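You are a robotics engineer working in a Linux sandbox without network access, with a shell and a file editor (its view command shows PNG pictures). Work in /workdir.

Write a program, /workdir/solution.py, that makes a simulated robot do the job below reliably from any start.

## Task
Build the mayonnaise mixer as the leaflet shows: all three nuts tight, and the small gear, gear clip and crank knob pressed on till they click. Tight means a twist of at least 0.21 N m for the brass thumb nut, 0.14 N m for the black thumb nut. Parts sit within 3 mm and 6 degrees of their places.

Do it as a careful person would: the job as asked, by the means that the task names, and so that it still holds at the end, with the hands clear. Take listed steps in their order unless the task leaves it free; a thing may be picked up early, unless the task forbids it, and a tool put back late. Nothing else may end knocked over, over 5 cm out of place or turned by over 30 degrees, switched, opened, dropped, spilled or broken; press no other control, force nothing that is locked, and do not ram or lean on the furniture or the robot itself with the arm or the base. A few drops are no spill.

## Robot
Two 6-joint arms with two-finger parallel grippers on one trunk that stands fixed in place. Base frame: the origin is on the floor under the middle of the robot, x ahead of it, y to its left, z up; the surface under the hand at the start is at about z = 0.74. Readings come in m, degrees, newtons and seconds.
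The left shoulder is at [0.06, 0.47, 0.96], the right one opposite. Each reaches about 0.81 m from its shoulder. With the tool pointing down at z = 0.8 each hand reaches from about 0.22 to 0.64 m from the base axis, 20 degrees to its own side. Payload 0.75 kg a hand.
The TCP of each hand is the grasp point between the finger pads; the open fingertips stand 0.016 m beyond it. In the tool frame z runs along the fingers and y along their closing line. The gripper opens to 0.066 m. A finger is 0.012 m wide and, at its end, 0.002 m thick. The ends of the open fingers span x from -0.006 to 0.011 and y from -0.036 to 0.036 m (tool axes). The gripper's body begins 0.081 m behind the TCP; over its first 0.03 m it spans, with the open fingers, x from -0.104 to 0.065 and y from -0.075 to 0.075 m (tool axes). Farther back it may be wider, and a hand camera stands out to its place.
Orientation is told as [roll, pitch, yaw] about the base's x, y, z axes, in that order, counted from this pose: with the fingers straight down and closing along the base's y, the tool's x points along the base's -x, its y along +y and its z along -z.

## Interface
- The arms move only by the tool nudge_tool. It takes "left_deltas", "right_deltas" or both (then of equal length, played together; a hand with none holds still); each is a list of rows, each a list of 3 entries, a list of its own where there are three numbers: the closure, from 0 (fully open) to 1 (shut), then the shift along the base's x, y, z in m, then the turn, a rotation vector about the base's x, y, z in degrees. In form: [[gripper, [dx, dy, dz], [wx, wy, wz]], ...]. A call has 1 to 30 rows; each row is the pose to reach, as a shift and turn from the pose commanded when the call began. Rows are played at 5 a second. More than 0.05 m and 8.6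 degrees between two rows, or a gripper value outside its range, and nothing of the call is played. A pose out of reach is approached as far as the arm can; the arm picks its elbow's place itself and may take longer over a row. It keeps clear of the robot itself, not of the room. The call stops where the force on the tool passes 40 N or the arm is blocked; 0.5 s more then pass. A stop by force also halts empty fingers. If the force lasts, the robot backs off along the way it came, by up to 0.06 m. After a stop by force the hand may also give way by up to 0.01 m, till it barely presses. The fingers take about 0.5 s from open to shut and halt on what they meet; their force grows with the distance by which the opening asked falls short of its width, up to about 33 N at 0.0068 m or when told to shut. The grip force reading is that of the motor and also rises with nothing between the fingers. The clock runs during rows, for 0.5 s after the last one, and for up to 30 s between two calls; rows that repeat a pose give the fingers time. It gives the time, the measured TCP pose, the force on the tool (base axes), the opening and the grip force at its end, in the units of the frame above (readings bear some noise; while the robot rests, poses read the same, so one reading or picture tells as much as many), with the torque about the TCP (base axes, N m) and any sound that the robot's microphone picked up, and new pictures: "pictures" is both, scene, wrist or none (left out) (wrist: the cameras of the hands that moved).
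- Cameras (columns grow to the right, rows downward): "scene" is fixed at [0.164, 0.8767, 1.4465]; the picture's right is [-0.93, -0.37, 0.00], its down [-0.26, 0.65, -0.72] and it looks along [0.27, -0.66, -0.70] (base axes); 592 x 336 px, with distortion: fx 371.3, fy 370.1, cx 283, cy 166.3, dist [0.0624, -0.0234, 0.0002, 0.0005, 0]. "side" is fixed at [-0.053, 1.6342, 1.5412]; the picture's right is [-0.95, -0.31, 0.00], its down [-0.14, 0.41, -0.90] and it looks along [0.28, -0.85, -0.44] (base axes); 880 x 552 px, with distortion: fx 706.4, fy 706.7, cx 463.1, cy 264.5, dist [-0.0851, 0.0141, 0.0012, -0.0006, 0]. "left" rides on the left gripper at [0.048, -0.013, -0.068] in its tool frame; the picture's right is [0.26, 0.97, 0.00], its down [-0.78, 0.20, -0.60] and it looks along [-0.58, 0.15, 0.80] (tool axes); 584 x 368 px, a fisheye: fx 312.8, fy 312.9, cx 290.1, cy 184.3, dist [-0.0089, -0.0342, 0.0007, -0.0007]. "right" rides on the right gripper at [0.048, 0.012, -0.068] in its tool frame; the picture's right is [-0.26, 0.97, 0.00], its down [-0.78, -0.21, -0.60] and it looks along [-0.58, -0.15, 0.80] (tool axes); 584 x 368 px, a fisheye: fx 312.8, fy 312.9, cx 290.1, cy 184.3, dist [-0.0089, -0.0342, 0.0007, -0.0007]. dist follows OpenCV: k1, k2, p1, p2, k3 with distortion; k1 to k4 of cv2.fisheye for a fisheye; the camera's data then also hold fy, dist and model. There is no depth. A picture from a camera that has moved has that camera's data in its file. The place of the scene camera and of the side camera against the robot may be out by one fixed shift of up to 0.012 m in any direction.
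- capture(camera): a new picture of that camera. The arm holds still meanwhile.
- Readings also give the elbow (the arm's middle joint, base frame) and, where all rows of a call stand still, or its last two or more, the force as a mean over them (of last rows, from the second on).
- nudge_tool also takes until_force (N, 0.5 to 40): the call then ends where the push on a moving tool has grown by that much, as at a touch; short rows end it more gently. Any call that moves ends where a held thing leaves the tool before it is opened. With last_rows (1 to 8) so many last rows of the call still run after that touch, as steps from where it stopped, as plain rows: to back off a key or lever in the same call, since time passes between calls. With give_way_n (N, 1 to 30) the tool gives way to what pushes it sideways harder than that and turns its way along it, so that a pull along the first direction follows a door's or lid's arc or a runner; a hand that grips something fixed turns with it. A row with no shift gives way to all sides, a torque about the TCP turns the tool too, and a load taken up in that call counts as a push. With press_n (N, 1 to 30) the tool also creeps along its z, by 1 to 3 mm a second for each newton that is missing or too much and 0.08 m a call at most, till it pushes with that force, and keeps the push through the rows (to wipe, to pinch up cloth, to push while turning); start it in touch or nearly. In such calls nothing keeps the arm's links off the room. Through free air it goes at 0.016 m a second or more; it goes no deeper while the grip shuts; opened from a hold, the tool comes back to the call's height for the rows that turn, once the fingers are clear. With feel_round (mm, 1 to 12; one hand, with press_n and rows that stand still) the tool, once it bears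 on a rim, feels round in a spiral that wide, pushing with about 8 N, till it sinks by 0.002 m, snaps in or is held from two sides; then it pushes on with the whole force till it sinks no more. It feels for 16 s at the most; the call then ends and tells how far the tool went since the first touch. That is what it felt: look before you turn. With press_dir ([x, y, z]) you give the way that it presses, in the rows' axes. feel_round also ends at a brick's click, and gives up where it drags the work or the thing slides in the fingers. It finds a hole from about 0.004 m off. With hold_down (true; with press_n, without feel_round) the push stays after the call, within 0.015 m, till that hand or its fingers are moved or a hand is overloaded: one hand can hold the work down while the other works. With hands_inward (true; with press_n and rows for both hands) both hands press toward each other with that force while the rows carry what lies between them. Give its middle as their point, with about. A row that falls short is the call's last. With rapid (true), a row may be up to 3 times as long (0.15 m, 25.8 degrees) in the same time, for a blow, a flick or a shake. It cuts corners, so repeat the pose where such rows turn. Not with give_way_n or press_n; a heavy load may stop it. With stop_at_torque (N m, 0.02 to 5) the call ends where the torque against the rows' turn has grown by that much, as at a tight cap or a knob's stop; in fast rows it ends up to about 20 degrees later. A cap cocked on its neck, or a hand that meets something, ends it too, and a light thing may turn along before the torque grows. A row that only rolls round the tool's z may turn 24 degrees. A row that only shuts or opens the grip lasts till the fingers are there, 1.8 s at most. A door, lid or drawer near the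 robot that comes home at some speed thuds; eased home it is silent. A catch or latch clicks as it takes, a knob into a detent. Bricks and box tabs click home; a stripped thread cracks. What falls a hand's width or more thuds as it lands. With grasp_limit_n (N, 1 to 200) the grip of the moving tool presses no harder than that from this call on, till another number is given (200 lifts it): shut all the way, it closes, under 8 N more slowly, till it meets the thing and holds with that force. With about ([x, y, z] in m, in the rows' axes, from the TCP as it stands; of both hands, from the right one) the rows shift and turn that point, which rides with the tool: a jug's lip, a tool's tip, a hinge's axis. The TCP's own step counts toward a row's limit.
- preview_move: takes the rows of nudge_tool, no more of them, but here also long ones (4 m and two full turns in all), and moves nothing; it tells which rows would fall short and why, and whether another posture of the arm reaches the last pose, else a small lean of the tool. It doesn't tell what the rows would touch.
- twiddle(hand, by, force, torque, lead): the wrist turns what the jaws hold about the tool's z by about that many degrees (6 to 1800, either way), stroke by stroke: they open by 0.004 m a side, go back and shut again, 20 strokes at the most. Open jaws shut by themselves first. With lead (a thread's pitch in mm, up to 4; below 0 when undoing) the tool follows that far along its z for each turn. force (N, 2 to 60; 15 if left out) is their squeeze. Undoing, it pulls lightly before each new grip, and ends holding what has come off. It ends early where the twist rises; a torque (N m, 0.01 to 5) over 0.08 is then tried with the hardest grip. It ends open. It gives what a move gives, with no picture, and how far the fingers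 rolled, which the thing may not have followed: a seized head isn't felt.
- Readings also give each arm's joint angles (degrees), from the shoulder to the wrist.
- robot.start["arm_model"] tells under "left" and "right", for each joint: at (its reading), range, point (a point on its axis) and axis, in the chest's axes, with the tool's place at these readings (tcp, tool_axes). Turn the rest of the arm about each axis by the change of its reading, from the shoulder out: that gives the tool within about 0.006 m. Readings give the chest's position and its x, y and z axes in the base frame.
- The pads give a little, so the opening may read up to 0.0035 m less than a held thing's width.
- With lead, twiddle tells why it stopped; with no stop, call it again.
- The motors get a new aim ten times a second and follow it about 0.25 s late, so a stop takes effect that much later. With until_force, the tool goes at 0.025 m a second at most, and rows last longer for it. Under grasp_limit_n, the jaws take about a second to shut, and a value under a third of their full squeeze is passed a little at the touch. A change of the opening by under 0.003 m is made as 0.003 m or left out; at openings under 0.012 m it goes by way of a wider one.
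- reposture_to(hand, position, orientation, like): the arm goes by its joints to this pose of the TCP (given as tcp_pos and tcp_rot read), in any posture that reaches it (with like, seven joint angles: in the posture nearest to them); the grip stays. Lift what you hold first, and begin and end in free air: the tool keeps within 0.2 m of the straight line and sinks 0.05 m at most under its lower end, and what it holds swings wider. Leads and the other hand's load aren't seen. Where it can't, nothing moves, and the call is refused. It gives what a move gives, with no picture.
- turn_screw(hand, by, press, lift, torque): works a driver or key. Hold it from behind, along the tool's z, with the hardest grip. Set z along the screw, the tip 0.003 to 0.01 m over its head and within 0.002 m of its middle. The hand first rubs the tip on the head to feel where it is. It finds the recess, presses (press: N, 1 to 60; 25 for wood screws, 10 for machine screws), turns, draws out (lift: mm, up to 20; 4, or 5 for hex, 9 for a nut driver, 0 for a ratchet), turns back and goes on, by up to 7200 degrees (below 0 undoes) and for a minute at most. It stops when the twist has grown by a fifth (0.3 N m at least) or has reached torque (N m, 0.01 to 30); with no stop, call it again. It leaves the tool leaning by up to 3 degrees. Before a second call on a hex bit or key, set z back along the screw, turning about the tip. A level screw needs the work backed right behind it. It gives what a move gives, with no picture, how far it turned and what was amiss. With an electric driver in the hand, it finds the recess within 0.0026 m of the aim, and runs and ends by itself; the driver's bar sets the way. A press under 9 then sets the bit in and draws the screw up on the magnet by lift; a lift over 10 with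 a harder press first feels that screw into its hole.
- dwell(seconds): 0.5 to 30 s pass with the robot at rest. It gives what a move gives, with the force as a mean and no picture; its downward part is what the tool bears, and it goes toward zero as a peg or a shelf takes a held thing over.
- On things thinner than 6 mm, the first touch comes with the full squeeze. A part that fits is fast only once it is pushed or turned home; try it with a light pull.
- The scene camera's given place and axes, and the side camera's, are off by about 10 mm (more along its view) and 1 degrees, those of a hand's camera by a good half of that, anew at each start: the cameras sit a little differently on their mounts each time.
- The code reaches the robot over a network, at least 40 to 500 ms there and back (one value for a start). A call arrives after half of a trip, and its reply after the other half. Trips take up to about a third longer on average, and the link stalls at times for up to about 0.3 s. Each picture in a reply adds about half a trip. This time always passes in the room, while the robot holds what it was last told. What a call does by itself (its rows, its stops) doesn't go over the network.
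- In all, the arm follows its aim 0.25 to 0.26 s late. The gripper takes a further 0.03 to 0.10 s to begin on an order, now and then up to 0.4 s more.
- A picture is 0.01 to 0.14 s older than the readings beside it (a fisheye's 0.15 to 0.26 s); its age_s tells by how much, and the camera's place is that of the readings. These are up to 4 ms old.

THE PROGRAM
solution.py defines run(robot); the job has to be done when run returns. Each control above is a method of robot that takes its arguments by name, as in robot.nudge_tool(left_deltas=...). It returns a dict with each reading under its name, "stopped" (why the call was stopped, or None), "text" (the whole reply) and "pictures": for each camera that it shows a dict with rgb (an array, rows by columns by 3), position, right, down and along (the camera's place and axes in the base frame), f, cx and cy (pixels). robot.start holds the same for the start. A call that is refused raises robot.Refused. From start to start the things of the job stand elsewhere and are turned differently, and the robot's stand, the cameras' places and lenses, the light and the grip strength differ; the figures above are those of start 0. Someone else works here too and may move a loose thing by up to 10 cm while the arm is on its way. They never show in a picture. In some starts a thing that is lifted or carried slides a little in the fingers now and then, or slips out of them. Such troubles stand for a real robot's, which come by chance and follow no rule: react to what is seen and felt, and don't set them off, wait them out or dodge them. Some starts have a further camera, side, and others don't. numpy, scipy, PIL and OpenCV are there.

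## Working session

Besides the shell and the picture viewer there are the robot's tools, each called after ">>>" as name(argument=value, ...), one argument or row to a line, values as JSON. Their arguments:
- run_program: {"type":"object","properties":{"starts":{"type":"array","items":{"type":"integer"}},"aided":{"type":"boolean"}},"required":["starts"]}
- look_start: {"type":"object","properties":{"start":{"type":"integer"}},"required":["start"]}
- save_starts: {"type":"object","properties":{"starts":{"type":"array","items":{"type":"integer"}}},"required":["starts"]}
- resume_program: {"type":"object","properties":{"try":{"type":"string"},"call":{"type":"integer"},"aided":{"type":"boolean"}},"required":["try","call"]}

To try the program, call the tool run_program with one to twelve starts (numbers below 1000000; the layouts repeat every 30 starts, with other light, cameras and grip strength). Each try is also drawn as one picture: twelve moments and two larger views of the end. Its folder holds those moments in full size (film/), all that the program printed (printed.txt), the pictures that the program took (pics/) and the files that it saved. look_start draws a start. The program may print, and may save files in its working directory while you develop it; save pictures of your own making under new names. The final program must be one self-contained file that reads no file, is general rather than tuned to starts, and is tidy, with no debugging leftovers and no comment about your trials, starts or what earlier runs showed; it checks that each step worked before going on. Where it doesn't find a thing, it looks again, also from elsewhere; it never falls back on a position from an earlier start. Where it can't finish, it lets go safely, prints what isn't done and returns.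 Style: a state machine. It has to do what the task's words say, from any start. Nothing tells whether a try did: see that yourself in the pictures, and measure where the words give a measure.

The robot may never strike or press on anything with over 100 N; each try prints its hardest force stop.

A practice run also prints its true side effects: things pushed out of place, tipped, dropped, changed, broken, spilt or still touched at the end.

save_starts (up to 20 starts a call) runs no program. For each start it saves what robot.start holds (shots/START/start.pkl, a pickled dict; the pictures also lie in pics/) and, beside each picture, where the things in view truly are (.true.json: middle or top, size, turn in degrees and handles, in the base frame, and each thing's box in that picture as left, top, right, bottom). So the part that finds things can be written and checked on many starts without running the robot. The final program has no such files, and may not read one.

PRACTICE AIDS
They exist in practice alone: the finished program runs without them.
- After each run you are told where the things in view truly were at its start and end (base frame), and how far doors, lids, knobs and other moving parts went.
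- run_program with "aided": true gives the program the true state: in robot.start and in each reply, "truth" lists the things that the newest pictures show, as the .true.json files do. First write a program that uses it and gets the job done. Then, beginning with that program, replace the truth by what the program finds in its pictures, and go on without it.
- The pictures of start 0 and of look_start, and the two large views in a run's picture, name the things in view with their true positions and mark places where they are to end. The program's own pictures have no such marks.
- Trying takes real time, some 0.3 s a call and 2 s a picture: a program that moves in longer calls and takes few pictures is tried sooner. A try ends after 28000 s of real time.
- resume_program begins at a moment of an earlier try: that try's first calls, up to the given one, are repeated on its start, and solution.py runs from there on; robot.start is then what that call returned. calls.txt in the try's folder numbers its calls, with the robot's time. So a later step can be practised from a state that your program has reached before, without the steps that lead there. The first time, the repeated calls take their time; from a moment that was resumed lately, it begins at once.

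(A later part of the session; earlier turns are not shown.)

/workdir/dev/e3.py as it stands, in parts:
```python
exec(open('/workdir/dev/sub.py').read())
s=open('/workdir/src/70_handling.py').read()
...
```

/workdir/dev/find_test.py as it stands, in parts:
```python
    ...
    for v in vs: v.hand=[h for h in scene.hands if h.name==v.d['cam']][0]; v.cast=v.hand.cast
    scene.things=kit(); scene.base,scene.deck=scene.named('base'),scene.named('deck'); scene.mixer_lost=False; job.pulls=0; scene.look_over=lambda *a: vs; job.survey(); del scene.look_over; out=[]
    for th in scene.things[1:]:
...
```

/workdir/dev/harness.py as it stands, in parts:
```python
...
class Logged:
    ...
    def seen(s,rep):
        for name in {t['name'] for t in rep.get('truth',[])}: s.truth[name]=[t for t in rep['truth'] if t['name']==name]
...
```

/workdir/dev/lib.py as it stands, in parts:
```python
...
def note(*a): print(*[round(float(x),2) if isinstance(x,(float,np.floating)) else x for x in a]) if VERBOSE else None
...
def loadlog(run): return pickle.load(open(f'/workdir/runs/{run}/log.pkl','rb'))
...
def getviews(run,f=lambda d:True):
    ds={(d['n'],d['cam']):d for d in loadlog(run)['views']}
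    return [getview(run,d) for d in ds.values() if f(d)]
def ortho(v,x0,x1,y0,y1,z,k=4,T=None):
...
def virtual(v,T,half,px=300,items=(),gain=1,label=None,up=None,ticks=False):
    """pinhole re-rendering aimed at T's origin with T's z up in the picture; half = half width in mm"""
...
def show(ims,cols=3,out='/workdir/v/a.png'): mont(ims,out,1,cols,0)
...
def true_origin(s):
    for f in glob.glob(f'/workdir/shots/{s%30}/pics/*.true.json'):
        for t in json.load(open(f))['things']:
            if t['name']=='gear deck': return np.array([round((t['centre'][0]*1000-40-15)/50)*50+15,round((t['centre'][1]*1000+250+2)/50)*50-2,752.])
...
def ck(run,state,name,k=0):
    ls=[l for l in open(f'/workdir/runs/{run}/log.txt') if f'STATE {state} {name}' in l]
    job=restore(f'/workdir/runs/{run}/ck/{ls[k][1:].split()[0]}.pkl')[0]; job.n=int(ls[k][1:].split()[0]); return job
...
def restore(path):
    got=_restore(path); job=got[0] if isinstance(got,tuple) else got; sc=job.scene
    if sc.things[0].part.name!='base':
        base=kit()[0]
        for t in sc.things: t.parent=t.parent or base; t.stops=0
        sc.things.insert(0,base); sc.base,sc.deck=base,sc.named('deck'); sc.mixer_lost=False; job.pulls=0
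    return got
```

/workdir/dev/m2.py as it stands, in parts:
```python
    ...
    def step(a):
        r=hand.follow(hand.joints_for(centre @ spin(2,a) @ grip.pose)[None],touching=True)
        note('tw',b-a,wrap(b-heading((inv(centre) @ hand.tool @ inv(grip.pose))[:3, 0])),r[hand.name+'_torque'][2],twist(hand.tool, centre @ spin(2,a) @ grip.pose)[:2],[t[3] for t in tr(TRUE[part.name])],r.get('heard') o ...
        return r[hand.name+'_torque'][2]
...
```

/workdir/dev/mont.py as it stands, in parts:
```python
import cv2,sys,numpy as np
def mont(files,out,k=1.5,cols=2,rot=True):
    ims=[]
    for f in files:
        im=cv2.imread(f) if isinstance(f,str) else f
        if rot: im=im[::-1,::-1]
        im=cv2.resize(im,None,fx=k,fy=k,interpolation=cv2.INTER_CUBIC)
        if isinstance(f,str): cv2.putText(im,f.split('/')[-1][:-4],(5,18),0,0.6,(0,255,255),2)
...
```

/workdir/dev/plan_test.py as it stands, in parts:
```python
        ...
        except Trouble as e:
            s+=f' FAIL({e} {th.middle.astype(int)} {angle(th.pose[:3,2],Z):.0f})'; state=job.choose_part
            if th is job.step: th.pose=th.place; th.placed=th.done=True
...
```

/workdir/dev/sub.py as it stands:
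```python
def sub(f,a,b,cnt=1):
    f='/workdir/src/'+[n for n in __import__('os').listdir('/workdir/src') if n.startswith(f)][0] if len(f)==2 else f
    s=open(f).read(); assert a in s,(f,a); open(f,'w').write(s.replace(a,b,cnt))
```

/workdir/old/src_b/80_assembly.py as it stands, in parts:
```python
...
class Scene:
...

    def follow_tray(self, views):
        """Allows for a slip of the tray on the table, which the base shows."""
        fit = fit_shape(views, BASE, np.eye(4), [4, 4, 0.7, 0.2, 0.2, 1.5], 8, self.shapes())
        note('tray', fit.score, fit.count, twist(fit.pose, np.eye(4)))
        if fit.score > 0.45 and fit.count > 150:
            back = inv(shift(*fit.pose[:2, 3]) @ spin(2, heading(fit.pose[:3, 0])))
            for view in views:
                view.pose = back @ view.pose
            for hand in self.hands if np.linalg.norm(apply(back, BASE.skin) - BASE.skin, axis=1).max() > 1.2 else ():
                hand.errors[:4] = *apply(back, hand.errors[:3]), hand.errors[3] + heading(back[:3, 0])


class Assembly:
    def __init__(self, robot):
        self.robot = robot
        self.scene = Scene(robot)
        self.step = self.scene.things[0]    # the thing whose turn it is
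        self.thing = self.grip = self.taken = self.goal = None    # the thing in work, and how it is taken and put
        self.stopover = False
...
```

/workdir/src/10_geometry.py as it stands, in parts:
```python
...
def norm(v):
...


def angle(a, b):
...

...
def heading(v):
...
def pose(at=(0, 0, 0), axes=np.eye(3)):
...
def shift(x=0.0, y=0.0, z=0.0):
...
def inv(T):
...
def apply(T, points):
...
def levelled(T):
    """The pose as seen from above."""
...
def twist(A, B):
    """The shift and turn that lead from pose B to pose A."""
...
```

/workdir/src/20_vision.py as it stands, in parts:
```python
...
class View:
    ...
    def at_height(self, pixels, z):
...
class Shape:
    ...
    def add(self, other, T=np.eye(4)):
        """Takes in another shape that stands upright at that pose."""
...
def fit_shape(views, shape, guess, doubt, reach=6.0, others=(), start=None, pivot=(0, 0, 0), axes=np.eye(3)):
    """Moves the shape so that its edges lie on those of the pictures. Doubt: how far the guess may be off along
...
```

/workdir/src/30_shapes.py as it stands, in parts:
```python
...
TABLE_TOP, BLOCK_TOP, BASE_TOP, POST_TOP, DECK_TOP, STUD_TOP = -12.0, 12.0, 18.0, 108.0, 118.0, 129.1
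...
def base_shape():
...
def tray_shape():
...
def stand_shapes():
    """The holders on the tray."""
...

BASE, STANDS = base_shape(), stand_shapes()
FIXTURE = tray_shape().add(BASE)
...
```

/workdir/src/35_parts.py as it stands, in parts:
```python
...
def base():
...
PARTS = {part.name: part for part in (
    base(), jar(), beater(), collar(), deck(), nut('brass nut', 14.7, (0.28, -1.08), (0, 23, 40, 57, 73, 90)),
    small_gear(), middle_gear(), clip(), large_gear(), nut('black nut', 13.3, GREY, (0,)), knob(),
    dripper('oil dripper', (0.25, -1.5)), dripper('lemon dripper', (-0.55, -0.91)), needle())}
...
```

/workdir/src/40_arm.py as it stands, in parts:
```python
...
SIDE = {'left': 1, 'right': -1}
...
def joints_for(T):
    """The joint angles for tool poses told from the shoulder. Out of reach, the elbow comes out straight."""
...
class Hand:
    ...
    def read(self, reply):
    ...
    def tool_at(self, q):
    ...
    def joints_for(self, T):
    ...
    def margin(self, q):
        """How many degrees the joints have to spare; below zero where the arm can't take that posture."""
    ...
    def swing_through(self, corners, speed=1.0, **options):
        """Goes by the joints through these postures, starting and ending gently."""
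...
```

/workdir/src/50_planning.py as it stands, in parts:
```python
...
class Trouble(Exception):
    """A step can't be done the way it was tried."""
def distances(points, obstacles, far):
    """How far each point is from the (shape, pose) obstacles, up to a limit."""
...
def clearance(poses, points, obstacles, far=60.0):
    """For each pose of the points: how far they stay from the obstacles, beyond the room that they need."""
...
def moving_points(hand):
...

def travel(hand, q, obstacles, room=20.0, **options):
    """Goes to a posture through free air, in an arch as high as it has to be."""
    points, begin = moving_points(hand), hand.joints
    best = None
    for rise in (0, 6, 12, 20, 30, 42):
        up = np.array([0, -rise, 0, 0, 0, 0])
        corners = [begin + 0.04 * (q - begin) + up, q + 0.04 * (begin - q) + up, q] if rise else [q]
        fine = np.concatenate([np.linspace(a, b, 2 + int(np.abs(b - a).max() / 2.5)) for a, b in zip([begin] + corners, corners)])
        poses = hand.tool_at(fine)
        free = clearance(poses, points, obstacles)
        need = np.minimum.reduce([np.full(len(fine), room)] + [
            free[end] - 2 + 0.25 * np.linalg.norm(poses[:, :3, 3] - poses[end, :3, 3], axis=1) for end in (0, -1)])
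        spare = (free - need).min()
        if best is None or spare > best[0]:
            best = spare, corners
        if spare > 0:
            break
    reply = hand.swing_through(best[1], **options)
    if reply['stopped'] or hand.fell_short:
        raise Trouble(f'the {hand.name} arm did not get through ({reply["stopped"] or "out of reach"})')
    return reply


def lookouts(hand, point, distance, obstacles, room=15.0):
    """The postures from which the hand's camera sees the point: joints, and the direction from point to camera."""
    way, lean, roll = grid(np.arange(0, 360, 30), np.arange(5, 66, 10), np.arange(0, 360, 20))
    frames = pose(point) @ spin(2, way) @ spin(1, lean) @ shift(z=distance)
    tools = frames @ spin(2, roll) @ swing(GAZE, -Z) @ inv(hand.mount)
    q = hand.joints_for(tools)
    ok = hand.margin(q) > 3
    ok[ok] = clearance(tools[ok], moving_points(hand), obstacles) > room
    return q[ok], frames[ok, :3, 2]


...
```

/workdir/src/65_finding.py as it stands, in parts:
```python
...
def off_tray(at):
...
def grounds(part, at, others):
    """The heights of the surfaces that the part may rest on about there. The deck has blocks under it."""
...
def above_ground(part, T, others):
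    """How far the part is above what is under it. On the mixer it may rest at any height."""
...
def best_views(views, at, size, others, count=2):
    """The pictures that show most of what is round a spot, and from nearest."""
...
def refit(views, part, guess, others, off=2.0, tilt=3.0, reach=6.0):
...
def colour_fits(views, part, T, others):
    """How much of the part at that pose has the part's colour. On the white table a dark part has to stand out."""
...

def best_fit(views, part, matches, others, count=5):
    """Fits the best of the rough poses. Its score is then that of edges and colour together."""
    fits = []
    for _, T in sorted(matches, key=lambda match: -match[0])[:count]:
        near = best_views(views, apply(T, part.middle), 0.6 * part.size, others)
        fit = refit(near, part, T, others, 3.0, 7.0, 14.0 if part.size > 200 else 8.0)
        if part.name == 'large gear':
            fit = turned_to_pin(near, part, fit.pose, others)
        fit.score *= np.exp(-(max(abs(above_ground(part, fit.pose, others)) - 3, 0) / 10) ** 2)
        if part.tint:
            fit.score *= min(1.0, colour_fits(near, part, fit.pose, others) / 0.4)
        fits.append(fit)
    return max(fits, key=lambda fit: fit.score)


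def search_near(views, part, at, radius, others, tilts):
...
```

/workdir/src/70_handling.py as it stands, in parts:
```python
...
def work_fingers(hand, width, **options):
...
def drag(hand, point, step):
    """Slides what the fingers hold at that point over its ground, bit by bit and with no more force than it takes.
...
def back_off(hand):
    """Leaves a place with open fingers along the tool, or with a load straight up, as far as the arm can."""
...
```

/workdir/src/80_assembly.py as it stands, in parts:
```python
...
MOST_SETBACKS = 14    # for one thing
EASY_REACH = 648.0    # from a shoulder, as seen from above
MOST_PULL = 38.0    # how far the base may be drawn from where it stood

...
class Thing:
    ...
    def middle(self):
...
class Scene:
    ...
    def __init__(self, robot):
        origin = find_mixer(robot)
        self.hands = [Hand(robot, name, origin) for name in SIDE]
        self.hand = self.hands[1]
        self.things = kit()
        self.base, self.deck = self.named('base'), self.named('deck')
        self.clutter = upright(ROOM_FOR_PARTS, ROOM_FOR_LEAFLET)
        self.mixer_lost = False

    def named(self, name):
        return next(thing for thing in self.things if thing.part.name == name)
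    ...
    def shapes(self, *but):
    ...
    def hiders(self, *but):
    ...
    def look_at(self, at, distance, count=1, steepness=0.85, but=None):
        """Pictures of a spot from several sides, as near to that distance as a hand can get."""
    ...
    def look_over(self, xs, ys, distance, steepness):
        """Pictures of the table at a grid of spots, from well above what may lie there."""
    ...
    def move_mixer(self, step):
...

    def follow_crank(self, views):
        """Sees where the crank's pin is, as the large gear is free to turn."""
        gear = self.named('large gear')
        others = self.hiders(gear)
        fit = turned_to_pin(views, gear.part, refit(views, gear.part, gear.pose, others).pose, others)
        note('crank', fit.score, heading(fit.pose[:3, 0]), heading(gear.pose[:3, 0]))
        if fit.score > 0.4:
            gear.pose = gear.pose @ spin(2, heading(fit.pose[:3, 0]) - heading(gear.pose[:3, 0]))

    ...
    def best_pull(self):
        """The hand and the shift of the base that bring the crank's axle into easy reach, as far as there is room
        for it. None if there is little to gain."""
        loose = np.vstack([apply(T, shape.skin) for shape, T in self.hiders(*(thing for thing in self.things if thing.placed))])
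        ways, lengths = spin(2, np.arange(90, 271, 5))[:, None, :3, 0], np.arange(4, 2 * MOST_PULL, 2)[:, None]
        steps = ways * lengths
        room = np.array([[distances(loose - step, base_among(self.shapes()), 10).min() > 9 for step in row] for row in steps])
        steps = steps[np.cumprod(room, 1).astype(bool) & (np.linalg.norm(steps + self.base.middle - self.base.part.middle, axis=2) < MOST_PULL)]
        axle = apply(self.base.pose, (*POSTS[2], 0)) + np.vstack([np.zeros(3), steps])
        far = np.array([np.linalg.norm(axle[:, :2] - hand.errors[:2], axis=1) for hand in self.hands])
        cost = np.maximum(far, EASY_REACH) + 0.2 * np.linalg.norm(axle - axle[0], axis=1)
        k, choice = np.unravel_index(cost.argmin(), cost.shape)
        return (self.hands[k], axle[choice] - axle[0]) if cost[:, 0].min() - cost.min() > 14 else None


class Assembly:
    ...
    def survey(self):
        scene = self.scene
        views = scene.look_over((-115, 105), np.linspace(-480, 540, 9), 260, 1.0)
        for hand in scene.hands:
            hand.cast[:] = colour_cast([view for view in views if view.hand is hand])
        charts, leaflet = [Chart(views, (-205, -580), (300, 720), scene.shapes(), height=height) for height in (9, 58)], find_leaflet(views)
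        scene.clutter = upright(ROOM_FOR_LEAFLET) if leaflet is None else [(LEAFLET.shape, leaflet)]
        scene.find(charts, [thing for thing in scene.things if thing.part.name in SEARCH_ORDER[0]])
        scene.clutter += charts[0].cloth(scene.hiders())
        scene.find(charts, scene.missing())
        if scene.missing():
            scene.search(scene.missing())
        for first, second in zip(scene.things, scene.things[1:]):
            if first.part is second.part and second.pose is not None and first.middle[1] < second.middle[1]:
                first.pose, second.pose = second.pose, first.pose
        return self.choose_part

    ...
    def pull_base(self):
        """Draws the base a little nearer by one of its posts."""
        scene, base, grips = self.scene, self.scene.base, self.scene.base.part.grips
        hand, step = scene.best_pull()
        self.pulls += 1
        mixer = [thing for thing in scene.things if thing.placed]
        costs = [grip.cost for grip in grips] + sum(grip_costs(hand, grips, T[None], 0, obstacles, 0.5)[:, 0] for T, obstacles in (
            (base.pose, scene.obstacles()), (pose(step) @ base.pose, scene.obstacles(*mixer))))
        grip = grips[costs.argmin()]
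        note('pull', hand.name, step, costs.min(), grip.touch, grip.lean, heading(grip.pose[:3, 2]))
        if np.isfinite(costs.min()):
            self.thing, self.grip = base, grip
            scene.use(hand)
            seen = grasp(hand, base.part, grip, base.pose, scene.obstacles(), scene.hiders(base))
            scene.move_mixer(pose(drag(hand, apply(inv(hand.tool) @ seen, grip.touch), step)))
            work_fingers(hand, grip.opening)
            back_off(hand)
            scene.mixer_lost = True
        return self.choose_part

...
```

```bash
cd /workdir; grep -n -E "STATE|SETBACK|claim|spot|pull|mixer|BASE" runs/025_start97/log.txt | cut -c1-190 | sed -n '1,400p' | grep -v "STATE \(take_part\|carry\|fit_part\|seat_part\|plan_move\|check_part\|choose\)" | tail -90
```

```text
53:[42 146s cpu32] claim jar 0.62 [ 60.19 191.9   14.67] True
54:[42 146s cpu59] claim beater 0.54 [-140.49  153.79   57.36] True
55:[42 146s cpu83] claim clip 0.75 [-102.98  -87.25    5.97] True
56:[42 146s cpu83] claim small gear 0.66 [  79.61 -172.22    7.61] True
57:[42 146s cpu83] claim needle 0.58 [-70.57 296.3    7.97] True
58:[42 146s cpu83] claim needle 0.55 [-161.59  383.5     8.81] True
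59:[42 146s cpu83] claim black nut 0.38 [-108.6   -38.78   -0.09] True
60:[42 146s cpu83] claim clip 0.35 [-176.42  -99.35   -4.66] False
61:[42 146s cpu83] claim needle 0.24 [  74.45 -177.57   50.69] False
62:[42 146s cpu83] claim needle 0.22 [-147.35  397.78   37.05] False
63:[42 146s cpu83] claim small gear 0.21 [-152.43  383.53   15.74] False
65:[42 146s cpu83] STATE look_at_part jar
66:[44 184s cpu83] spot jar 0.58 1205 [-1.31 -1.79 -2.72] 0.54 -3.24
67:[44 184s cpu84] spot collar 0.76 456 [ 0.53  0.28 -1.25] 0.23 -1.44
84:[64 224s cpu92] mixer 0.59 1525 [ 0.12 -0.25  0.22 -0.06  0.39 -0.05] base [0. 0.] 0.0
87:[64 224s cpu92] STATE look_at_part beater
88:[66 239s cpu92] spot beater 0.65 1032 [ 0.87 -0.86  0.9 ] 0.65 0.86
89:[66 239s cpu93] spot knob 0.0 11 [ 1.16 -1.33  0.39] 85.21 0.5
108:[89 294s cpu101] mixer 0.54 1599 [ 0.54  0.46  0.16 -0.04  0.17 -0.13] base [0. 0.] 0.0
111:[89 294s cpu101] STATE look_at_part collar
112:[91 308s cpu101] spot collar 0.84 616 [-0.38 -1.4  -1.55] 0.43 -1.92
113:[91 308s cpu102] spot needle 0.66 358 [ 0.58 -0.02 -0.39] 82.16 -1.07
118:[92 315s cpu102] SETBACK the collar is not before the fingers
119:[92 315s cpu102] STATE recover collar
121:[93 317s cpu102] STATE look_at_part collar
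122:[95 324s cpu103] spot collar 0.06 627 [14.48  9.58  8.87] 10.31 0.37
123:[95 324s cpu103] SETBACK the collar is not where it was
124:[95 324s cpu103] STATE recover collar
126:[95 324s cpu103] STATE search_part collar
127:[99 335s cpu107] claim collar 0.89 [ 54.8  243.92   8.98] True
128:[99 335s cpu107] STATE look_at_part collar
129:[101 346s cpu108] spot collar 0.89 569 [ 0.15  0.1  -1.35] 0.46 -1.75
130:[101 346s cpu108] spot needle 0.7 179 [-0.93  1.15 -2.08] 80.96 -3.16
147:[120 391s cpu116] mixer 0.64 1175 [ 0.14 -0.07  1.45  0.    0.16 -0.14] base [0. 0.] 0.0
150:[120 391s cpu116] STATE look_at_part deck
151:[122 406s cpu117] spot black nut 0.53 323 [ 1.36 -0.78  9.05] 1.65 -0.61
152:[122 406s cpu117] spot clip 0.8 200 [ 1.4  -0.85  0.62] 0.61 0.53
159:[130 425s cpu118] STATE put_down deck
163:[137 437s cpu118] STATE look_at_part deck
164:[139 443s cpu120] spot deck 0.82 1276 [ 0.49 -0.37  0.13] 0.11 -0.04
165:[139 443s cpu120] spot middle gear 0.63 365 [ 0.49 -0.43 -1.02] 0.9 1.58
166:[139 443s cpu122] spot large gear 0.65 589 [ 0.53 -0.19  0.36] 0.3 0.14
167:[139 443s cpu123] spot small gear 0.71 431 [ 0.64 -1.04  1.32] 0.48 1.19
188:[161 496s cpu124] STATE pull_base large gear
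189:[161 496s cpu124] pull left [-12.31  33.83   0.  ] 4.8 [-15.  85.  40.] 52 -100.0
208:[185 534s cpu124] STATE find_base large gear
209:[187 542s cpu124] mixer 0.87 1156 [ 1.53 -0.79  0.04  0.03  0.05  0.74] base [-12.96  34.94] 0.0
210:[187 542s cpu124] BASE TRUE [ 23  34 129] z [108 150] tilt 0 [-89.0]
212:[187 542s cpu125] STATE look_at_part large gear
213:[190 556s cpu126] spot large gear 0.11 951 [ 3.56 14.78  6.3 ] 7.46 0.86
214:[190 556s cpu126] SETBACK the large gear is not where it was
215:[190 556s cpu126] STATE recover large gear
217:[190 556s cpu126] STATE search_part large gear
218:[194 570s cpu128] claim large gear 0.69 [-104.07 -160.71    6.11] True
219:[194 570s cpu128] STATE look_at_part large gear
220:[196 578s cpu130] spot large gear 0.69 906 [-0.3  -0.06 -0.19] 0.22 -0.35
221:[196 578s cpu130] spot black nut 0.01 189 [-3.08 15.19 -1.07] 5.81 -1.64
222:[196 578s cpu130] spot clip 0.0 366 [ 0.41  2.49 -0.26] 2.38 -0.6
239:[215 624s cpu131] mixer 0.85 775 [ 0.07 -0.45  0.34  0.04 -0.13  0.07] base [-11.43  34.15] 0.74
243:[215 624s cpu131] STATE look_at_part black nut
244:[217 632s cpu131] spot black nut 0.0 341 [-7.47  4.87  0.3 ] 5.2 -0.23
245:[217 632s cpu131] SETBACK the black nut is not where it was
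246:[217 632s cpu131] STATE recover black nut
248:[217 632s cpu132] STATE search_part black nut
249:[221 641s cpu133] SETBACK the black nut is not to be seen
250:[221 641s cpu133] STATE recover black nut
252:[221 641s cpu133] STATE search_part black nut
253:[249 730s cpu138] claim black nut 0.25 [  67.74 -141.1    11.57] True
254:[249 730s cpu138] STATE look_at_part black nut
255:[252 746s cpu138] spot black nut 0.19 310 [ 1.52 -0.56 -1.36] 10.67 -0.54
256:[252 746s cpu138] SETBACK the black nut is not where it was
257:[252 746s cpu138] STATE recover black nut
259:[252 746s cpu139] STATE search_part black nut
260:[256 756s cpu140] claim black nut 0.38 [  71.09 -139.     14.24] True
261:[256 756s cpu140] STATE look_at_part black nut
262:[258 766s cpu140] spot black nut 0.28 344 [ 4.43 -6.99 -0.96] 44.22 0.77
263:[258 766s cpu140] SETBACK the black nut is not where it was
264:[258 766s cpu140] STATE recover black nut
266:[258 766s cpu140] STATE search_part black nut
267:[286 854s cpu150] claim black nut 0.41 [  29.42 -368.81   13.42] True
268:[286 854s cpu150] claim black nut 0.39 [  12.68 -373.13    5.3 ] False
269:[286 854s cpu150] claim black nut 0.38 [ -91.55 -369.07   13.32] False
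270:[286 854s cpu150] claim black nut 0.35 [  91.33 -368.1    13.42] False
271:[286 854s cpu150] claim black nut 0.35 [-80.11 320.68  13.52] False
272:[286 854s cpu150] claim black nut 0.27 [-110.37  -52.5     8.33] False
273:[286 854s cpu150] STATE look_at_part black nut
274:[289 874s cpu150] spot black nut 0.36 369 [11.98 -9.73 -2.7 ] 91.71 -2.64
279:[290 882s cpu151] SETBACK the black nut is not before the fingers
280:[290 882s cpu151] STATE give_up black nut
281:[290 882s cpu151] STATE finish black nut
```

```bash
cd /workdir; export OMP_NUM_THREADS=1 OPENBLAS_NUM_THREADS=1; cat > dev/t2.py <<'EOF'
exec(open('/workdir/dev/lib.py').read())
run='025_start97'; O=true_origin(97); log=loadlog(run)
last=None
for c in log['calls']:
    for t in c['rep'].get('truth',[]):
        if t['name']=='black thumb nut':
            s=((np.array(t['centre'])*1000-O).round().tolist(),t['tilt'])
            if s!=last: print(c['n'],s); last=s
vs=getviews(run,lambda d:217<d['n']<=221)
ims=[ortho(v,-215,-20,-220,40,9,2) for v in vs]
show(ims,2)
EOF
python3 dev/t2.py
```

```text
1 ([-108.0, -39.0, 7.0], 0)
129 ([-108.0, -39.0, 8.0], 0)
130 ([-108.0, -40.0, 39.0], 0)
131 ([-142.0, -116.0, 40.0], 2)
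132 ([-145.0, -116.0, 28.0], 2)
133 ([-146.0, -115.0, 13.0], 2)
134 ([-143.0, -116.0, 8.0], 2)
136 ([-143.0, -116.0, 7.0], 0)
171 ([-144.0, -115.0, 7.0], 0)
172 ([-145.0, -114.0, 7.0], 0)
173 ([-146.0, -112.0, 7.0], 0)
174 ([-147.0, -108.0, 7.0], 0)
175 ([-147.0, -106.0, 7.0], 0)
176 ([-148.0, -105.0, 7.0], 0)
177 ([-149.0, -101.0, 7.0], 0)
178 ([-150.0, -100.0, 7.0], 0)
179 ([-150.0, -98.0, 7.0], 0)
180 ([-151.0, -93.0, 7.0], 0)
181 ([-152.0, -89.0, 7.0], 0)
182 ([-153.0, -86.0, 7.0], 0)
183 ([-153.0, -85.0, 7.0], 0)
```

View /workdir/v/a.png

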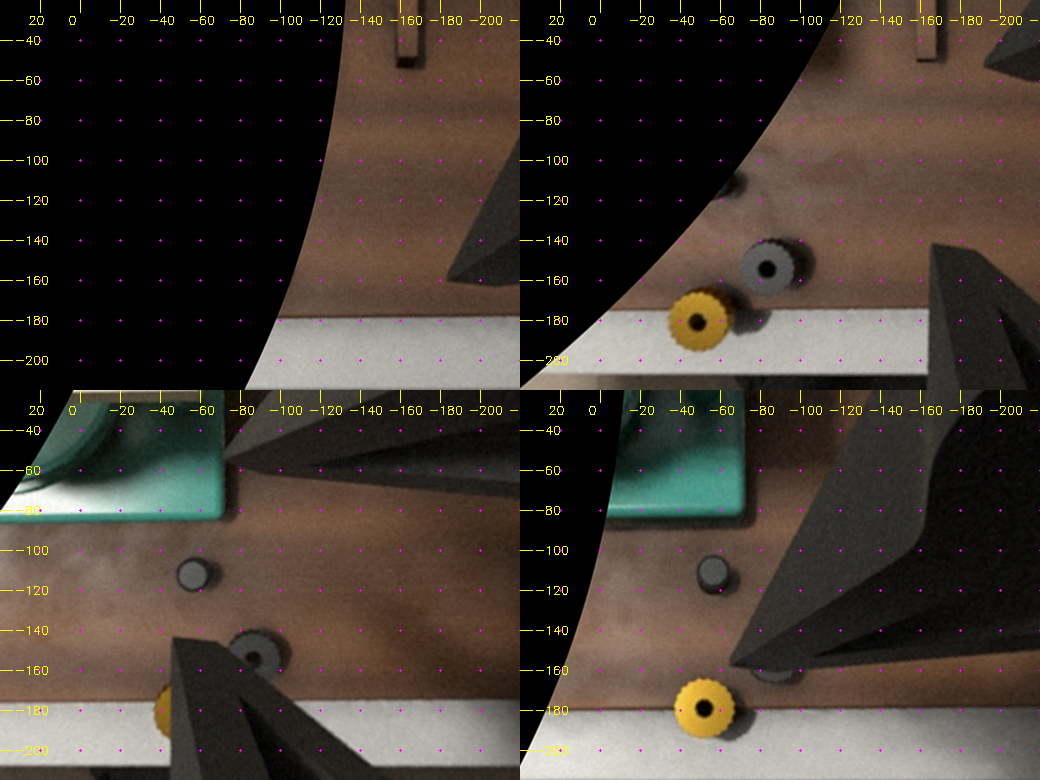

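```bash
cd /workdir; export OMP_NUM_THREADS=1 OPENBLAS_NUM_THREADS=1; cat > dev/t2.py <<'EOF'
exec(open('/workdir/dev/lib.py').read())
ims=[]
for run in ('025_start97','024_start67'):
    job=ck(run,'survey',''); sc=job.scene
    vs=getviews(run,lambda d:isinstance(d['tag'],tuple) and d['tag'][0]=='survey')
    at=np.array([-108,-39,8.]); part=PARTS['black nut']
    b=best_views(vs,at,20,sc.hiders(),4)
    T=pose((-108,-39,0))
    for v in b:
        f=refit([v],part,T,sc.hiders()); print(run,v.n,norm(v.pose[:3,3]-at).round(),f.score,f.count,f.pose[:3,3],colour_fits([v],part,f.pose,sc.hiders()))
        ims.append(virtual(v,pose(at),40,300,[(part.shape,f.pose)],label=v.n))
    f=best_fit(vs,part,search_near(vs,part,at,14,sc.hiders(),(0,)),sc.hiders()); print(f.score,f.pose[:3,3],grounds(part,at,sc.hiders()))
show(ims,4)
EOF
python3 dev/t2.py; cat src/10_geometry.py | sed -n 1,112p
```

```text
from copy import copy
from dataclasses import dataclass

import cv2
import numpy as np
from scipy.spatial import ConvexHull
from scipy.spatial.transform import Rotation

# ----------------------------------------------------------------------------
# Geometry. Lengths are in millimetres and angles in degrees; a pose is a 4 x 4 matrix. Places are told in the
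# mixer's frame: its origin is on the tray under the jar's axis, x points to the crank and z up.
# ----------------------------------------------------------------------------
X, Y, Z = np.eye(3)


def unit(v):
    v = np.asarray(v, float)
    return v / np.maximum(np.linalg.norm(v, axis=-1, keepdims=True), 1e-12)


def norm(v):
    return float(np.linalg.norm(v))


def angle(a, b):
    return np.degrees(np.arccos(np.clip((unit(a) * unit(b)).sum(-1), -1, 1)))


def wrap(degrees, period=360.0):
    return (degrees + period / 2) % period - period / 2


def heading(v):
    return np.degrees(np.arctan2(v[..., 1], v[..., 0]))


def pose(at=(0, 0, 0), axes=np.eye(3)):
    T = np.zeros(np.broadcast_shapes(np.shape(at)[:-1], np.shape(axes)[:-2]) + (4, 4))
    T[..., :3, :3], T[..., :3, 3], T[..., 3, 3] = axes, at, 1
    return T


def shift(x=0.0, y=0.0, z=0.0):
    return pose(np.stack(np.broadcast_arrays(x, y, z), -1))


def spin(axis, degrees):
    """Turns about the axis of that number."""
    a = np.radians(degrees)
    T = np.zeros(np.shape(a) + (4, 4))
    i, j = (axis + 1) % 3, (axis + 2) % 3
    T[..., 3, 3] = T[..., axis, axis] = 1
    T[..., i, i] = T[..., j, j] = np.cos(a)
    T[..., j, i], T[..., i, j] = np.sin(a), -np.sin(a)
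    return T


def turn(vector, about=(0, 0, 0)):
    """The turn by a rotation vector about a point."""
    R = cv2.Rodrigues(np.radians(np.asarray(vector, float)))[0]
    return pose(about - R @ np.asarray(about, float), R)


def turn_of(T):
    return Rotation.from_matrix(T[..., :3, :3]).as_rotvec(degrees=True)


def inv(T):
    back = np.swapaxes(T[..., :3, :3], -1, -2)
    return pose(-(back @ T[..., :3, 3:])[..., 0], back)


def apply(T, points):
    points = np.asarray(points, float)
    if T.ndim > 2 and points.ndim > 1:
        return points @ np.swapaxes(T[..., :3, :3], -1, -2) + T[..., None, :3, 3]
    return points @ T[:3, :3].T + T[:3, 3] if T.ndim == 2 else T[..., :3, :3] @ points + T[..., :3, 3]


def swing(a, b, about=(0, 0, 0)):
    """The shortest turn that takes direction a to direction b."""
    axis = np.cross(a, b)
    if norm(axis) < 1e-9:
        axis = np.cross(a, X if abs(unit(a)[0]) < 0.9 else Y)
    return turn(unit(axis) * angle(a, b), about)


def levelled(T):
    """The pose as seen from above."""
    return shift(*T[:2, 3]) @ spin(2, heading(T[:3, 0]))


def blend(A, B, share):
    return pose(A[:3, 3] + share * (B[:3, 3] - A[:3, 3]), (turn(share * turn_of(B @ inv(A))) @ A)[:3, :3])


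def twist(A, B):
    """The shift and turn that lead from pose B to pose A."""
    return np.concatenate([A[..., :3, 3] - B[..., :3, 3], turn_of(A @ inv(B))], -1)


def gap(A, B):
    """Distance and angle between two poses."""
    step = twist(A, B)
    return norm(step[:3]), norm(step[3:])


def grid(*values):
    """Every combination of the values, as one array for each."""
    return [a.ravel() for a in np.meshgrid(*values, indexing='ij')]

Traceback (most recent call last):
  File "/workdir/dev/t2.py", line 10, in <module>
    f=refit([v],part,T,sc.hiders()); print(run,v.n,norm(v.pose[:3,3]-at).round(),f.score,f.count,f.pose[:3,3],colour_fits([v],part,f.pose,sc.hiders()))
                                                   ^^^^^^^^^^^^^^^^^^^^^^^^^^^
AttributeError: 'float' object has no attribute 'round'
```

```bash
cd /workdir; export OMP_NUM_THREADS=1 OPENBLAS_NUM_THREADS=1; sed -i 's/norm(v.pose\[:3,3\]-at).round()/round(norm(v.pose[:3,3]-at))/' dev/t2.py; python3 dev/t2.py
```

```text
025_start97 32 256 0.662171333621235 133 [-108.32  -39.83    4.29] 0.8082657105829584
025_start97 31 256 0.8803752871603011 143 [-109.59  -35.28  -12.98] 0.8899101728525608
025_start97 30 299 0.6813652679504717 124 [-109.53  -38.7    -0.6 ] 0.8474928470013251
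025_start97 33 291 0.9099351545654133 18 [-108.36  -39.75    0.3 ] 0.0
0.4020029104740461 [-109.04  -37.64   -8.96] {np.float64(0.0)}
024_start67 31 256 0.9028505577825842 144 [-109.39  -34.1   -14.38] 0.9231440686015224
024_start67 32 258 0.5998695631820983 146 [-107.66  -38.59    6.9 ] 0.8500652906352619
024_start67 30 300 0.6665607606759613 173 [-109.06  -38.36   -3.26] 0.9095374825559521
024_start67 34 306 0.8089047176671532 173 [-110.43  -39.13   -1.77] 0.8645293714973562
0.19203023938177266 [-108.07  -36.7   -13.06] {np.float64(0.0)}
```

View /workdir/v/a.png

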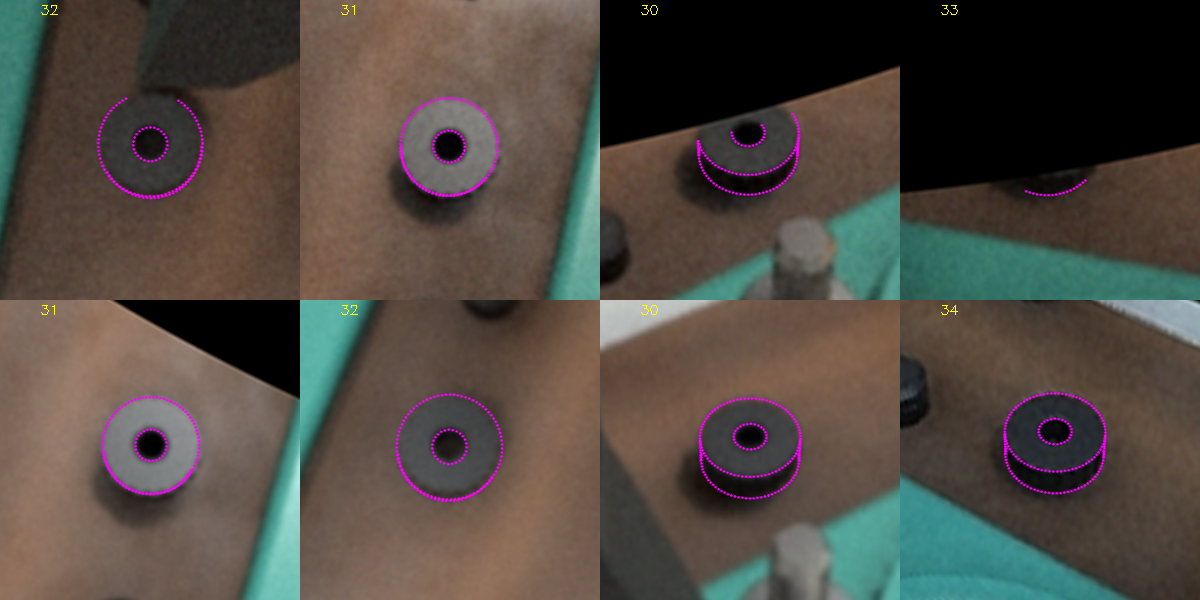

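```bash
cd /workdir; cp -r src old/src_e
cat > /tmp/e.py <<'EOF'
exec(open('/workdir/dev/sub.py').read())
sub('65','''def best_fit(views, part, matches, others, count=5):''','''def grounded(views, part, fit, others):
    """A fit that has strayed from its ground counts less. It is also tried held to the ground, as pictures from
    straight above hardly tell the height."""
    fits, height = [fit], above_ground(part, fit.pose, others)
    if abs(height) > 3:
        T = shift(z=-height) @ fit.pose
        fits.append(fit_shape(views, part.shape, T, [3, 3, 0.1, 3, 3, 3], 6, others, pivot=part.middle, axes=T[:3, :3].T))
    for fit in fits:
        fit.score *= np.exp(-(max(abs(above_ground(part, fit.pose, others)) - 3, 0) / 10) ** 2)
    return max(fits, key=lambda fit: fit.score)


def best_fit(views, part, matches, others, count=5):''')
sub('65','''        fit.score *= np.exp(-(max(abs(above_ground(part, fit.pose, others)) - 3, 0) / 10) ** 2)
        if part.tint:''','''        fit = grounded(near, part, fit, others)
        if part.tint:''')
EOF
python3 /tmp/e.py; export OMP_NUM_THREADS=1 OPENBLAS_NUM_THREADS=1; python3 dev/t2.py | grep np.float; ls -d runs/*/job.pkl | wc -l
sed -i 's/scene.look_over=lambda \*a: vs; job.survey(); del scene.look_over/scene.look_over=lambda *a: vs; scene.search=lambda *a: None; job.survey(); del scene.look_over, scene.search/' dev/find_test.py
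(python3 dev/find_test.py 024_start67 025_start97 024_start51 025_start84 025_start91 024_start50 024_start54 024_start58 024_start59 024_start60 024_start61 024_start62 024_start63 024_start85 024_start87 019_start36 019_start37 020_start38 020_start39 020_start40 020_start41 020_start42 020_start43 020_start44 020_start45 020_start46 020_start47 020_start48 021_start49 021_start52 021_start53 021_start55 021_start56 021_start57 > /tmp/find1.txt 2>&1 &)
```

```text
0.5739049231245638 [-108.96  -37.64    0.99] {np.float64(0.0)}
0.5413409301579385 [-108.38  -36.76    1.18] {np.float64(0.0)}
25
```

```bash
cd /workdir; cat > /tmp/e.py <<'EOF'
exec(open('/workdir/dev/sub.py').read())
sub('30','''BASE, STANDS = base_shape(), stand_shapes()''','''BASE, TRAY, STANDS = base_shape(), tray_shape(), stand_shapes()''')
sub('10','''Places are told in the
# mixer's frame: its origin is on the tray under the jar's axis, x points to the crank and z up.''','''Places are told in the
# tray's frame: its origin is on the tray where the jar's axis is at first, x points to the crank and z up.''')
sub('80','''EASY_REACH = 648.0    # from a shoulder, as seen from above
''','''EASY_REACH, HARD_REACH = 648.0, 705.0    # from a shoulder, as seen from above
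''')
sub('80','''        self.mixer_lost = False

    def named''','''        self.home = self.base.middle    # where the base stood at first
        self.slid = np.zeros(3)    # how far it has been drawn since the tray was last seen
        self.mixer_lost = False

    def named''')
sub('80','''    def follow_crank(self, views):''','''    def follow_tray(self, views):
        """Allows for the tray having slid along with the base. As places are told from the tray, it is all else
        that shifts. False if the tray isn't seen."""
        fits = [fit_shape(views, TRAY, pose(share * self.slid), [8, 8, 1.5, 0.2, 0.2, 2], 14, self.shapes()) for share in np.linspace(0, 1, 5)]
        fit = max(fits, key=lambda fit: fit.score)
        note('tray', fit.score, fit.count, twist(fit.pose, np.eye(4)), self.slid)
        if fit.score < 0.4:
            return False
        back = inv(levelled(fit.pose))
        for hand in self.hands:
            hand.errors[:4] = *apply(back, hand.errors[:3]), hand.errors[3] + heading(back[:3, 0])
        for thing in self.things:
            if thing.pose is not None and (thing.placed or off_tray(thing.middle) > 0):
                thing.pose = back @ thing.pose
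        self.clutter, self.home, self.slid = [(shape, back @ T) for shape, T in self.clutter], apply(back, self.home), np.zeros(3)
        return True

    def follow_crank(self, views):''')
sub('80','''        for it. None if there is little to gain."""''','''        for it; the tray goes along for half the way at least. None if there is no need, or little to gain."""''')
sub('80','''distances(loose - step, base_among''','''distances(loose - step / 2, base_among''')
sub('80','''steps + self.base.middle - self.base.part.middle''','''steps + self.base.middle - self.home''')
sub('80','''if cost[:, 0].min() - cost.min() > 14 else None''','''if cost[:, 0].min() > max(cost.min() + 10, HARD_REACH) else None''')
sub('80','''            scene.move_mixer(pose(drag(hand, apply(inv(hand.tool) @ seen, grip.touch), step)))
            work_fingers(hand, grip.opening)
            back_off(hand)
            scene.mixer_lost = True
''','''            scene.slid, scene.mixer_lost = drag(hand, apply(inv(hand.tool) @ seen, grip.touch), step), True
            scene.move_mixer(pose(scene.slid))
            work_fingers(hand, grip.opening)
            back_off(hand)
''')
sub('80','''        scene = self.scene
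        views = scene.look_at(apply(scene.base.pose, (20, 0, POST_TOP)), 220, 2, (0.9, 0.8, 0.97)[self.step.setbacks % 3], scene.deck)
''','''        scene, steepness = self.scene, (0.9, 0.8, 0.97)[self.step.setbacks % 3]
        if scene.slid.any() and not scene.follow_tray(scene.look_over((-20,), SIDE[self.hand.name] * np.array([220, 380]), 280, steepness)):
            raise Trouble('the tray is not where it was')
        views = scene.look_at(apply(scene.base.pose, (20, 0, POST_TOP)), 220, 2, steepness, scene.deck)
''')
old=open('/workdir/src/50_planning.py').read()
a=old.index('def travel('); b=old.index('def lookouts(')
new='''def routes(hand, q):
    """Ways to a posture as lists of postures, the plainest first: in ever higher arches, and then with runs along
    the tool at the ends."""
    ends = np.array([hand.joints, q])
    for runs in ((0, 0), (0, 60), (60, 0), (60, 60), (110, 110)):
        begin, end = backed = np.where(np.array(runs)[:, None], hand.joints_for(hand.tool_at(ends) @ shift(z=-np.array(runs))), ends)
        if not any(runs) or np.abs(backed - ends).max() < 60 and hand.margin(backed).min() > min(hand.margin(ends).min() - 1, 0):
            for rise in (0, 6, 12, 20, 30, 42):
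                arch = [a + 0.04 * (b - a) - (0, rise, 0, 0, 0, 0) for a, b in ((begin, end), (end, begin)) if rise]
                yield [begin] * bool(runs[0]) + arch + [end] * bool(runs[1]) + [q]


def travel(hand, q, obstacles, room=20.0, **options):
    """Goes to a posture through free air."""
    points, best = moving_points(hand), (-np.inf,)
    for k, corners in enumerate(routes(hand, q)):
        fine = np.concatenate([np.linspace(a, b, 2 + int(np.abs(b - a).max() / 2.5)) for a, b in zip([hand.joints] + corners, corners)])
        poses = hand.tool_at(fine)
        free = clearance(poses, points, obstacles)
        need = np.minimum.reduce([np.full(len(fine), room)] + [
            free[end] - 2 + 0.25 * np.linalg.norm(poses[:, :3, 3] - poses[end, :3, 3], axis=1) for end in (0, -1)])
        best = max(best, (min((free - need).min(), 0) - 0.1 * k, free.min() - min(free[0], free[-1], 0), corners), key=lambda way: way[0])
        if best[0] > -0.1 * (k + 1):
            break
    note('route', k, best[0], best[1], free[0], free[-1]) if k > 5 else 0
    if best[1] < -6:
        raise Trouble(f'there is no free way for the {hand.name} arm')
    reply = hand.swing_through(best[2], **options)
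    if reply['stopped'] or hand.fell_short:
        raise Trouble(f'the {hand.name} arm did not get through ({reply["stopped"] or "out of reach"})')
    return reply


'''
open('/workdir/src/50_planning.py','w').write(old[:a]+new+old[b:])
EOF
python3 /tmp/e.py
python3 - <<'EOF'
s=open('/workdir/dev/lib.py').read()
s=s.replace("    return got\n","    if not hasattr(sc,'home'): sc.home=PARTS['base'].middle.copy(); sc.slid=np.zeros(3)\n    return got\n")
open('/workdir/dev/lib.py','w').write(s)
s=open('/workdir/dev/plan_test.py').read()
s=s.replace("""s+=f' FAIL({e} {th.middle.astype(int)} {angle(th.pose[:3,2],Z):.0f})'""","""s+=f' FAIL({e} {(th.missed_at[-1] if th.pose is None else th.middle).astype(int)})'""")
open('/workdir/dev/plan_test.py','w').write(s)
EOF
cat /tmp/find1.txt; grep -n -E "pull|SETBACK" runs/025_start84/log.txt | cut -c1-200
```

```text
70:[43 175s cpu83] SETBACK the jar is not where it was
165:[133 397s cpu111] STATE pull_base large gear
166:[133 397s cpu111] pull right [-27.58 -23.14   0.  ] 5.08 [-15. -85.  40.] -52 80.0
168:[135 404s cpu111] SETBACK the right hand did not get through (stopped in row 4 (right hand): the force on the tool passed its limit at 40 N (the readings are from after the stop); the commanded po
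171:[136 406s cpu111] STATE pull_base large gear
172:[136 406s cpu112] pull right [-27.58 -23.14   0.  ] 5.08 [-15. -85.  40.] -52 80.0
196:[162 449s cpu114] SETBACK the large gear is not where it was
228:[192 521s cpu120] SETBACK the black nut is not where it was
356:[457 949s cpu125] SETBACK the knob is not where it was
```

```bash
cd /workdir; export OMP_NUM_THREADS=1 OPENBLAS_NUM_THREADS=1; cat > dev/t2.py <<'EOF'
exec(open('/workdir/dev/lib.py').read())
job=ck('025_start84','pull_base','large gear'); sc=job.scene
class Stop(Exception): pass
def sw(hand,corners,**o):
    print(hand.name,np.array([hand.joints]+corners).round()); hand.reading=corners[-1]-hand.errors[3:9]
    if 'pictures' in o: raise Stop
    return {'stopped':None}
Hand.swing_through=sw
t0=time.time()
try: job.pull_base()
except Stop: print(time.time()-t0)
# tray
run='025_start97'; job=ck(run,'look_at_part','black nut'); sc=job.scene
vs=getviews(run,lambda d:221<d['n']<=249)
for v in vs:
    g=v.at_height(np.array([290,110.]),0)
    if abs(g[1])>150 and abs(g[1])<480:
        fits=[fit_shape([v],TRAY,pose(s*np.array([-13,35,0.])),[8,8,1.5,.2,.2,2],14,sc.shapes()) for s in np.linspace(0,1,5)]
        f=max(fits,key=lambda f:f.score); print(v.n,v.d['cam'],g.round(),[round(x.score,2) for x in fits],f.count,twist(f.pose,np.eye(4)))
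EOF
python3 dev/t2.py;  cat /tmp/find1.txt
```

```text
pull right [-27.58 -23.14   0.  ] 5.08 [-15. -85.  40.] -52 80.0
route 7 -0.7 19.49 52.0 19.49
right [[  47.   40.   46.   -1.   68.   77.]
 [  46.   34.   48.    2.   68.   70.]
 [  20.   30.   89.   66.   49. -101.]
 [  18.   36.   91.   69.   48. -109.]
 [  23.   44.   83.   71.   44. -108.]]
0.1527247428894043
225 right [ 143. -384.    0.] [0.55, 0.6, 0.6, 0.99, 0.99] 35 [-11.2   32.32   0.07   0.     0.02   0.41]
226 right [  -2. -381.    0.] [0.49, 0.38, 0.99, 0.99, 0.99] 60 [-11.21  32.07  -0.69   0.04   0.04   0.43]
227 right [-126. -383.    0.] [0.29, 0.28, 0.99, 0.98, 0.99] 50 [-11.03  32.42   0.01   0.03  -0.03   0.47]
228 right [-124. -244.    0.] [0.54, 0.98, 0.98, 0.98, 0.98] 40 [-10.62  32.49   0.46   0.04  -0.07   0.35]
229 right [  -2. -244.    0.] [0.62, 0.98, 0.98, 0.98, 0.98] 67 [-10.42  31.52  -0.32  -0.    -0.04   0.36]
230 right [ 140. -245.    0.] [0.83, 0.85, 1.0, 1.0, 0.99] 27 [-10.99  31.78  -0.21   0.01  -0.01   0.32]
238 left [143. 167.   0.] [0.14, 1.0, 1.0, 1.0, 1.0] 55 [-11.42  30.24   0.14   0.01   0.04   0.23]
239 left [ -2. 169.   0.] [0.73, 0.75, 0.87, 0.88, 0.89] 89 [-11.92  28.9   -0.51  -0.19   0.02   0.35]
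240 left [-126.  169.    0.] [0.99, 0.99, 0.99, 1.0, 0.99] 42 [-11.5   26.17  -0.6   -0.09   0.04   0.4 ]
241 left [-123.  304.    0.] [0.36, 0.43, 0.99, 0.99, 0.99] 57 [-13.    32.61  -0.53  -0.29   0.06   0.32]
242 left [ -1. 306.   0.] [0.65, 0.79, 0.99, 0.99, 0.99] 56 [-12.81  32.53  -0.56  -0.13   0.     0.33]
243 left [137. 304.   0.] [0.71, 0.9, 0.96, 0.96, 0.96] 74 [-12.43  26.25   0.15   0.01   0.01   0.32]
244 left [142. 445.   0.] [0.04, 0.04, 0.75, 0.75, 0.75] 46 [-13.17  32.89   0.07   0.05  -0.01   0.46]
245 left [  1. 442.   0.] [0.59, 0.58, 0.8, 0.8, 0.8] 122 [-12.23  31.88  -0.63  -0.13   0.09   0.45]
246 left [-126.  445.    0.] [0.48, 0.49, 0.79, 0.79, 0.79] 134 [-12.68  31.33   0.88  -0.36   0.28   0.4 ]
67 78s weak: | false: |
97 78s weak: | false: clip 0.35[-176  -99] needle 0.32[-102  -87] |
51 81s weak: needle 0.32 | false: | needle off 143 tilt 11/3
84 76s weak: | false: small gear 0.38[ 178 -308] needle 0.37[-117  -69] needle 0.31[-202 -231] needle 0.31[-127    1] |
91 77s weak: | false: needle 0.35[-125  -52] |
50 78s weak: | false: clip 0.44[105 -16] |
54 72s weak: | false: small gear 0.51[ 164 -280] needle 0.41[132 176] needle 0.35[  56 -399] small gear 0.33[-144  389] clip 0.32[120 182] needle 0.31[-123  -53] | oil dripper off 9 tilt 90/90
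58 78s weak: | false: needle 0.35[-117  -70] |
59 83s weak: large gear 0.31 | false: black nut 0.55[-148 -413] needle 0.36[122 138] |
```

```bash
cd /workdir; export OMP_NUM_THREADS=1 OPENBLAS_NUM_THREADS=1; cat > dev/t2.py <<'EOF'
exec(open('/workdir/dev/lib.py').read())
ims=[]
run='024_start51'; O=true_origin(51)
log=loadlog(run)
seen=set()
for c in log['calls']:
    for t in c['rep'].get('truth',[]):
        if t['name'] in('drip needle','small gear'):
            s=(t['name'],tuple((np.array(t['centre'])*1000-O).round().tolist()),t['tilt'],tuple((np.array(t['foot_top_z'])*1000-752).round()))
            if s not in seen and c['n']<80: print(c['n'],s); seen.add(s)
job=ck(run,'survey',''); sc=job.scene
vs=getviews(run,lambda d:isinstance(d['tag'],tuple) and d['tag'][0]=='survey')
at=np.array([-120,304,20.])
for v in best_views(vs,at,30,[],4): ims.append(virtual(v,pose(at),70,350,label=v.n))
at=np.array([149,42,0.])
for v in best_views(vs,at,30,[],4): ims.append(virtual(v,pose(at),70,350,label=v.n))
show(ims,4)
EOF
python3 dev/t2.py
```

```text
1 ('drip needle', (-98.0, 295.0, 6.0), 83, (np.float64(-6.0), np.float64(17.0)))
1 ('drip needle', (-129.0, 291.0, 6.0), 83, (np.float64(-6.0), np.float64(17.0)))
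1 ('small gear', (149.0, 42.0, -2.0), 0, (np.float64(-12.0), np.float64(9.0)))
```

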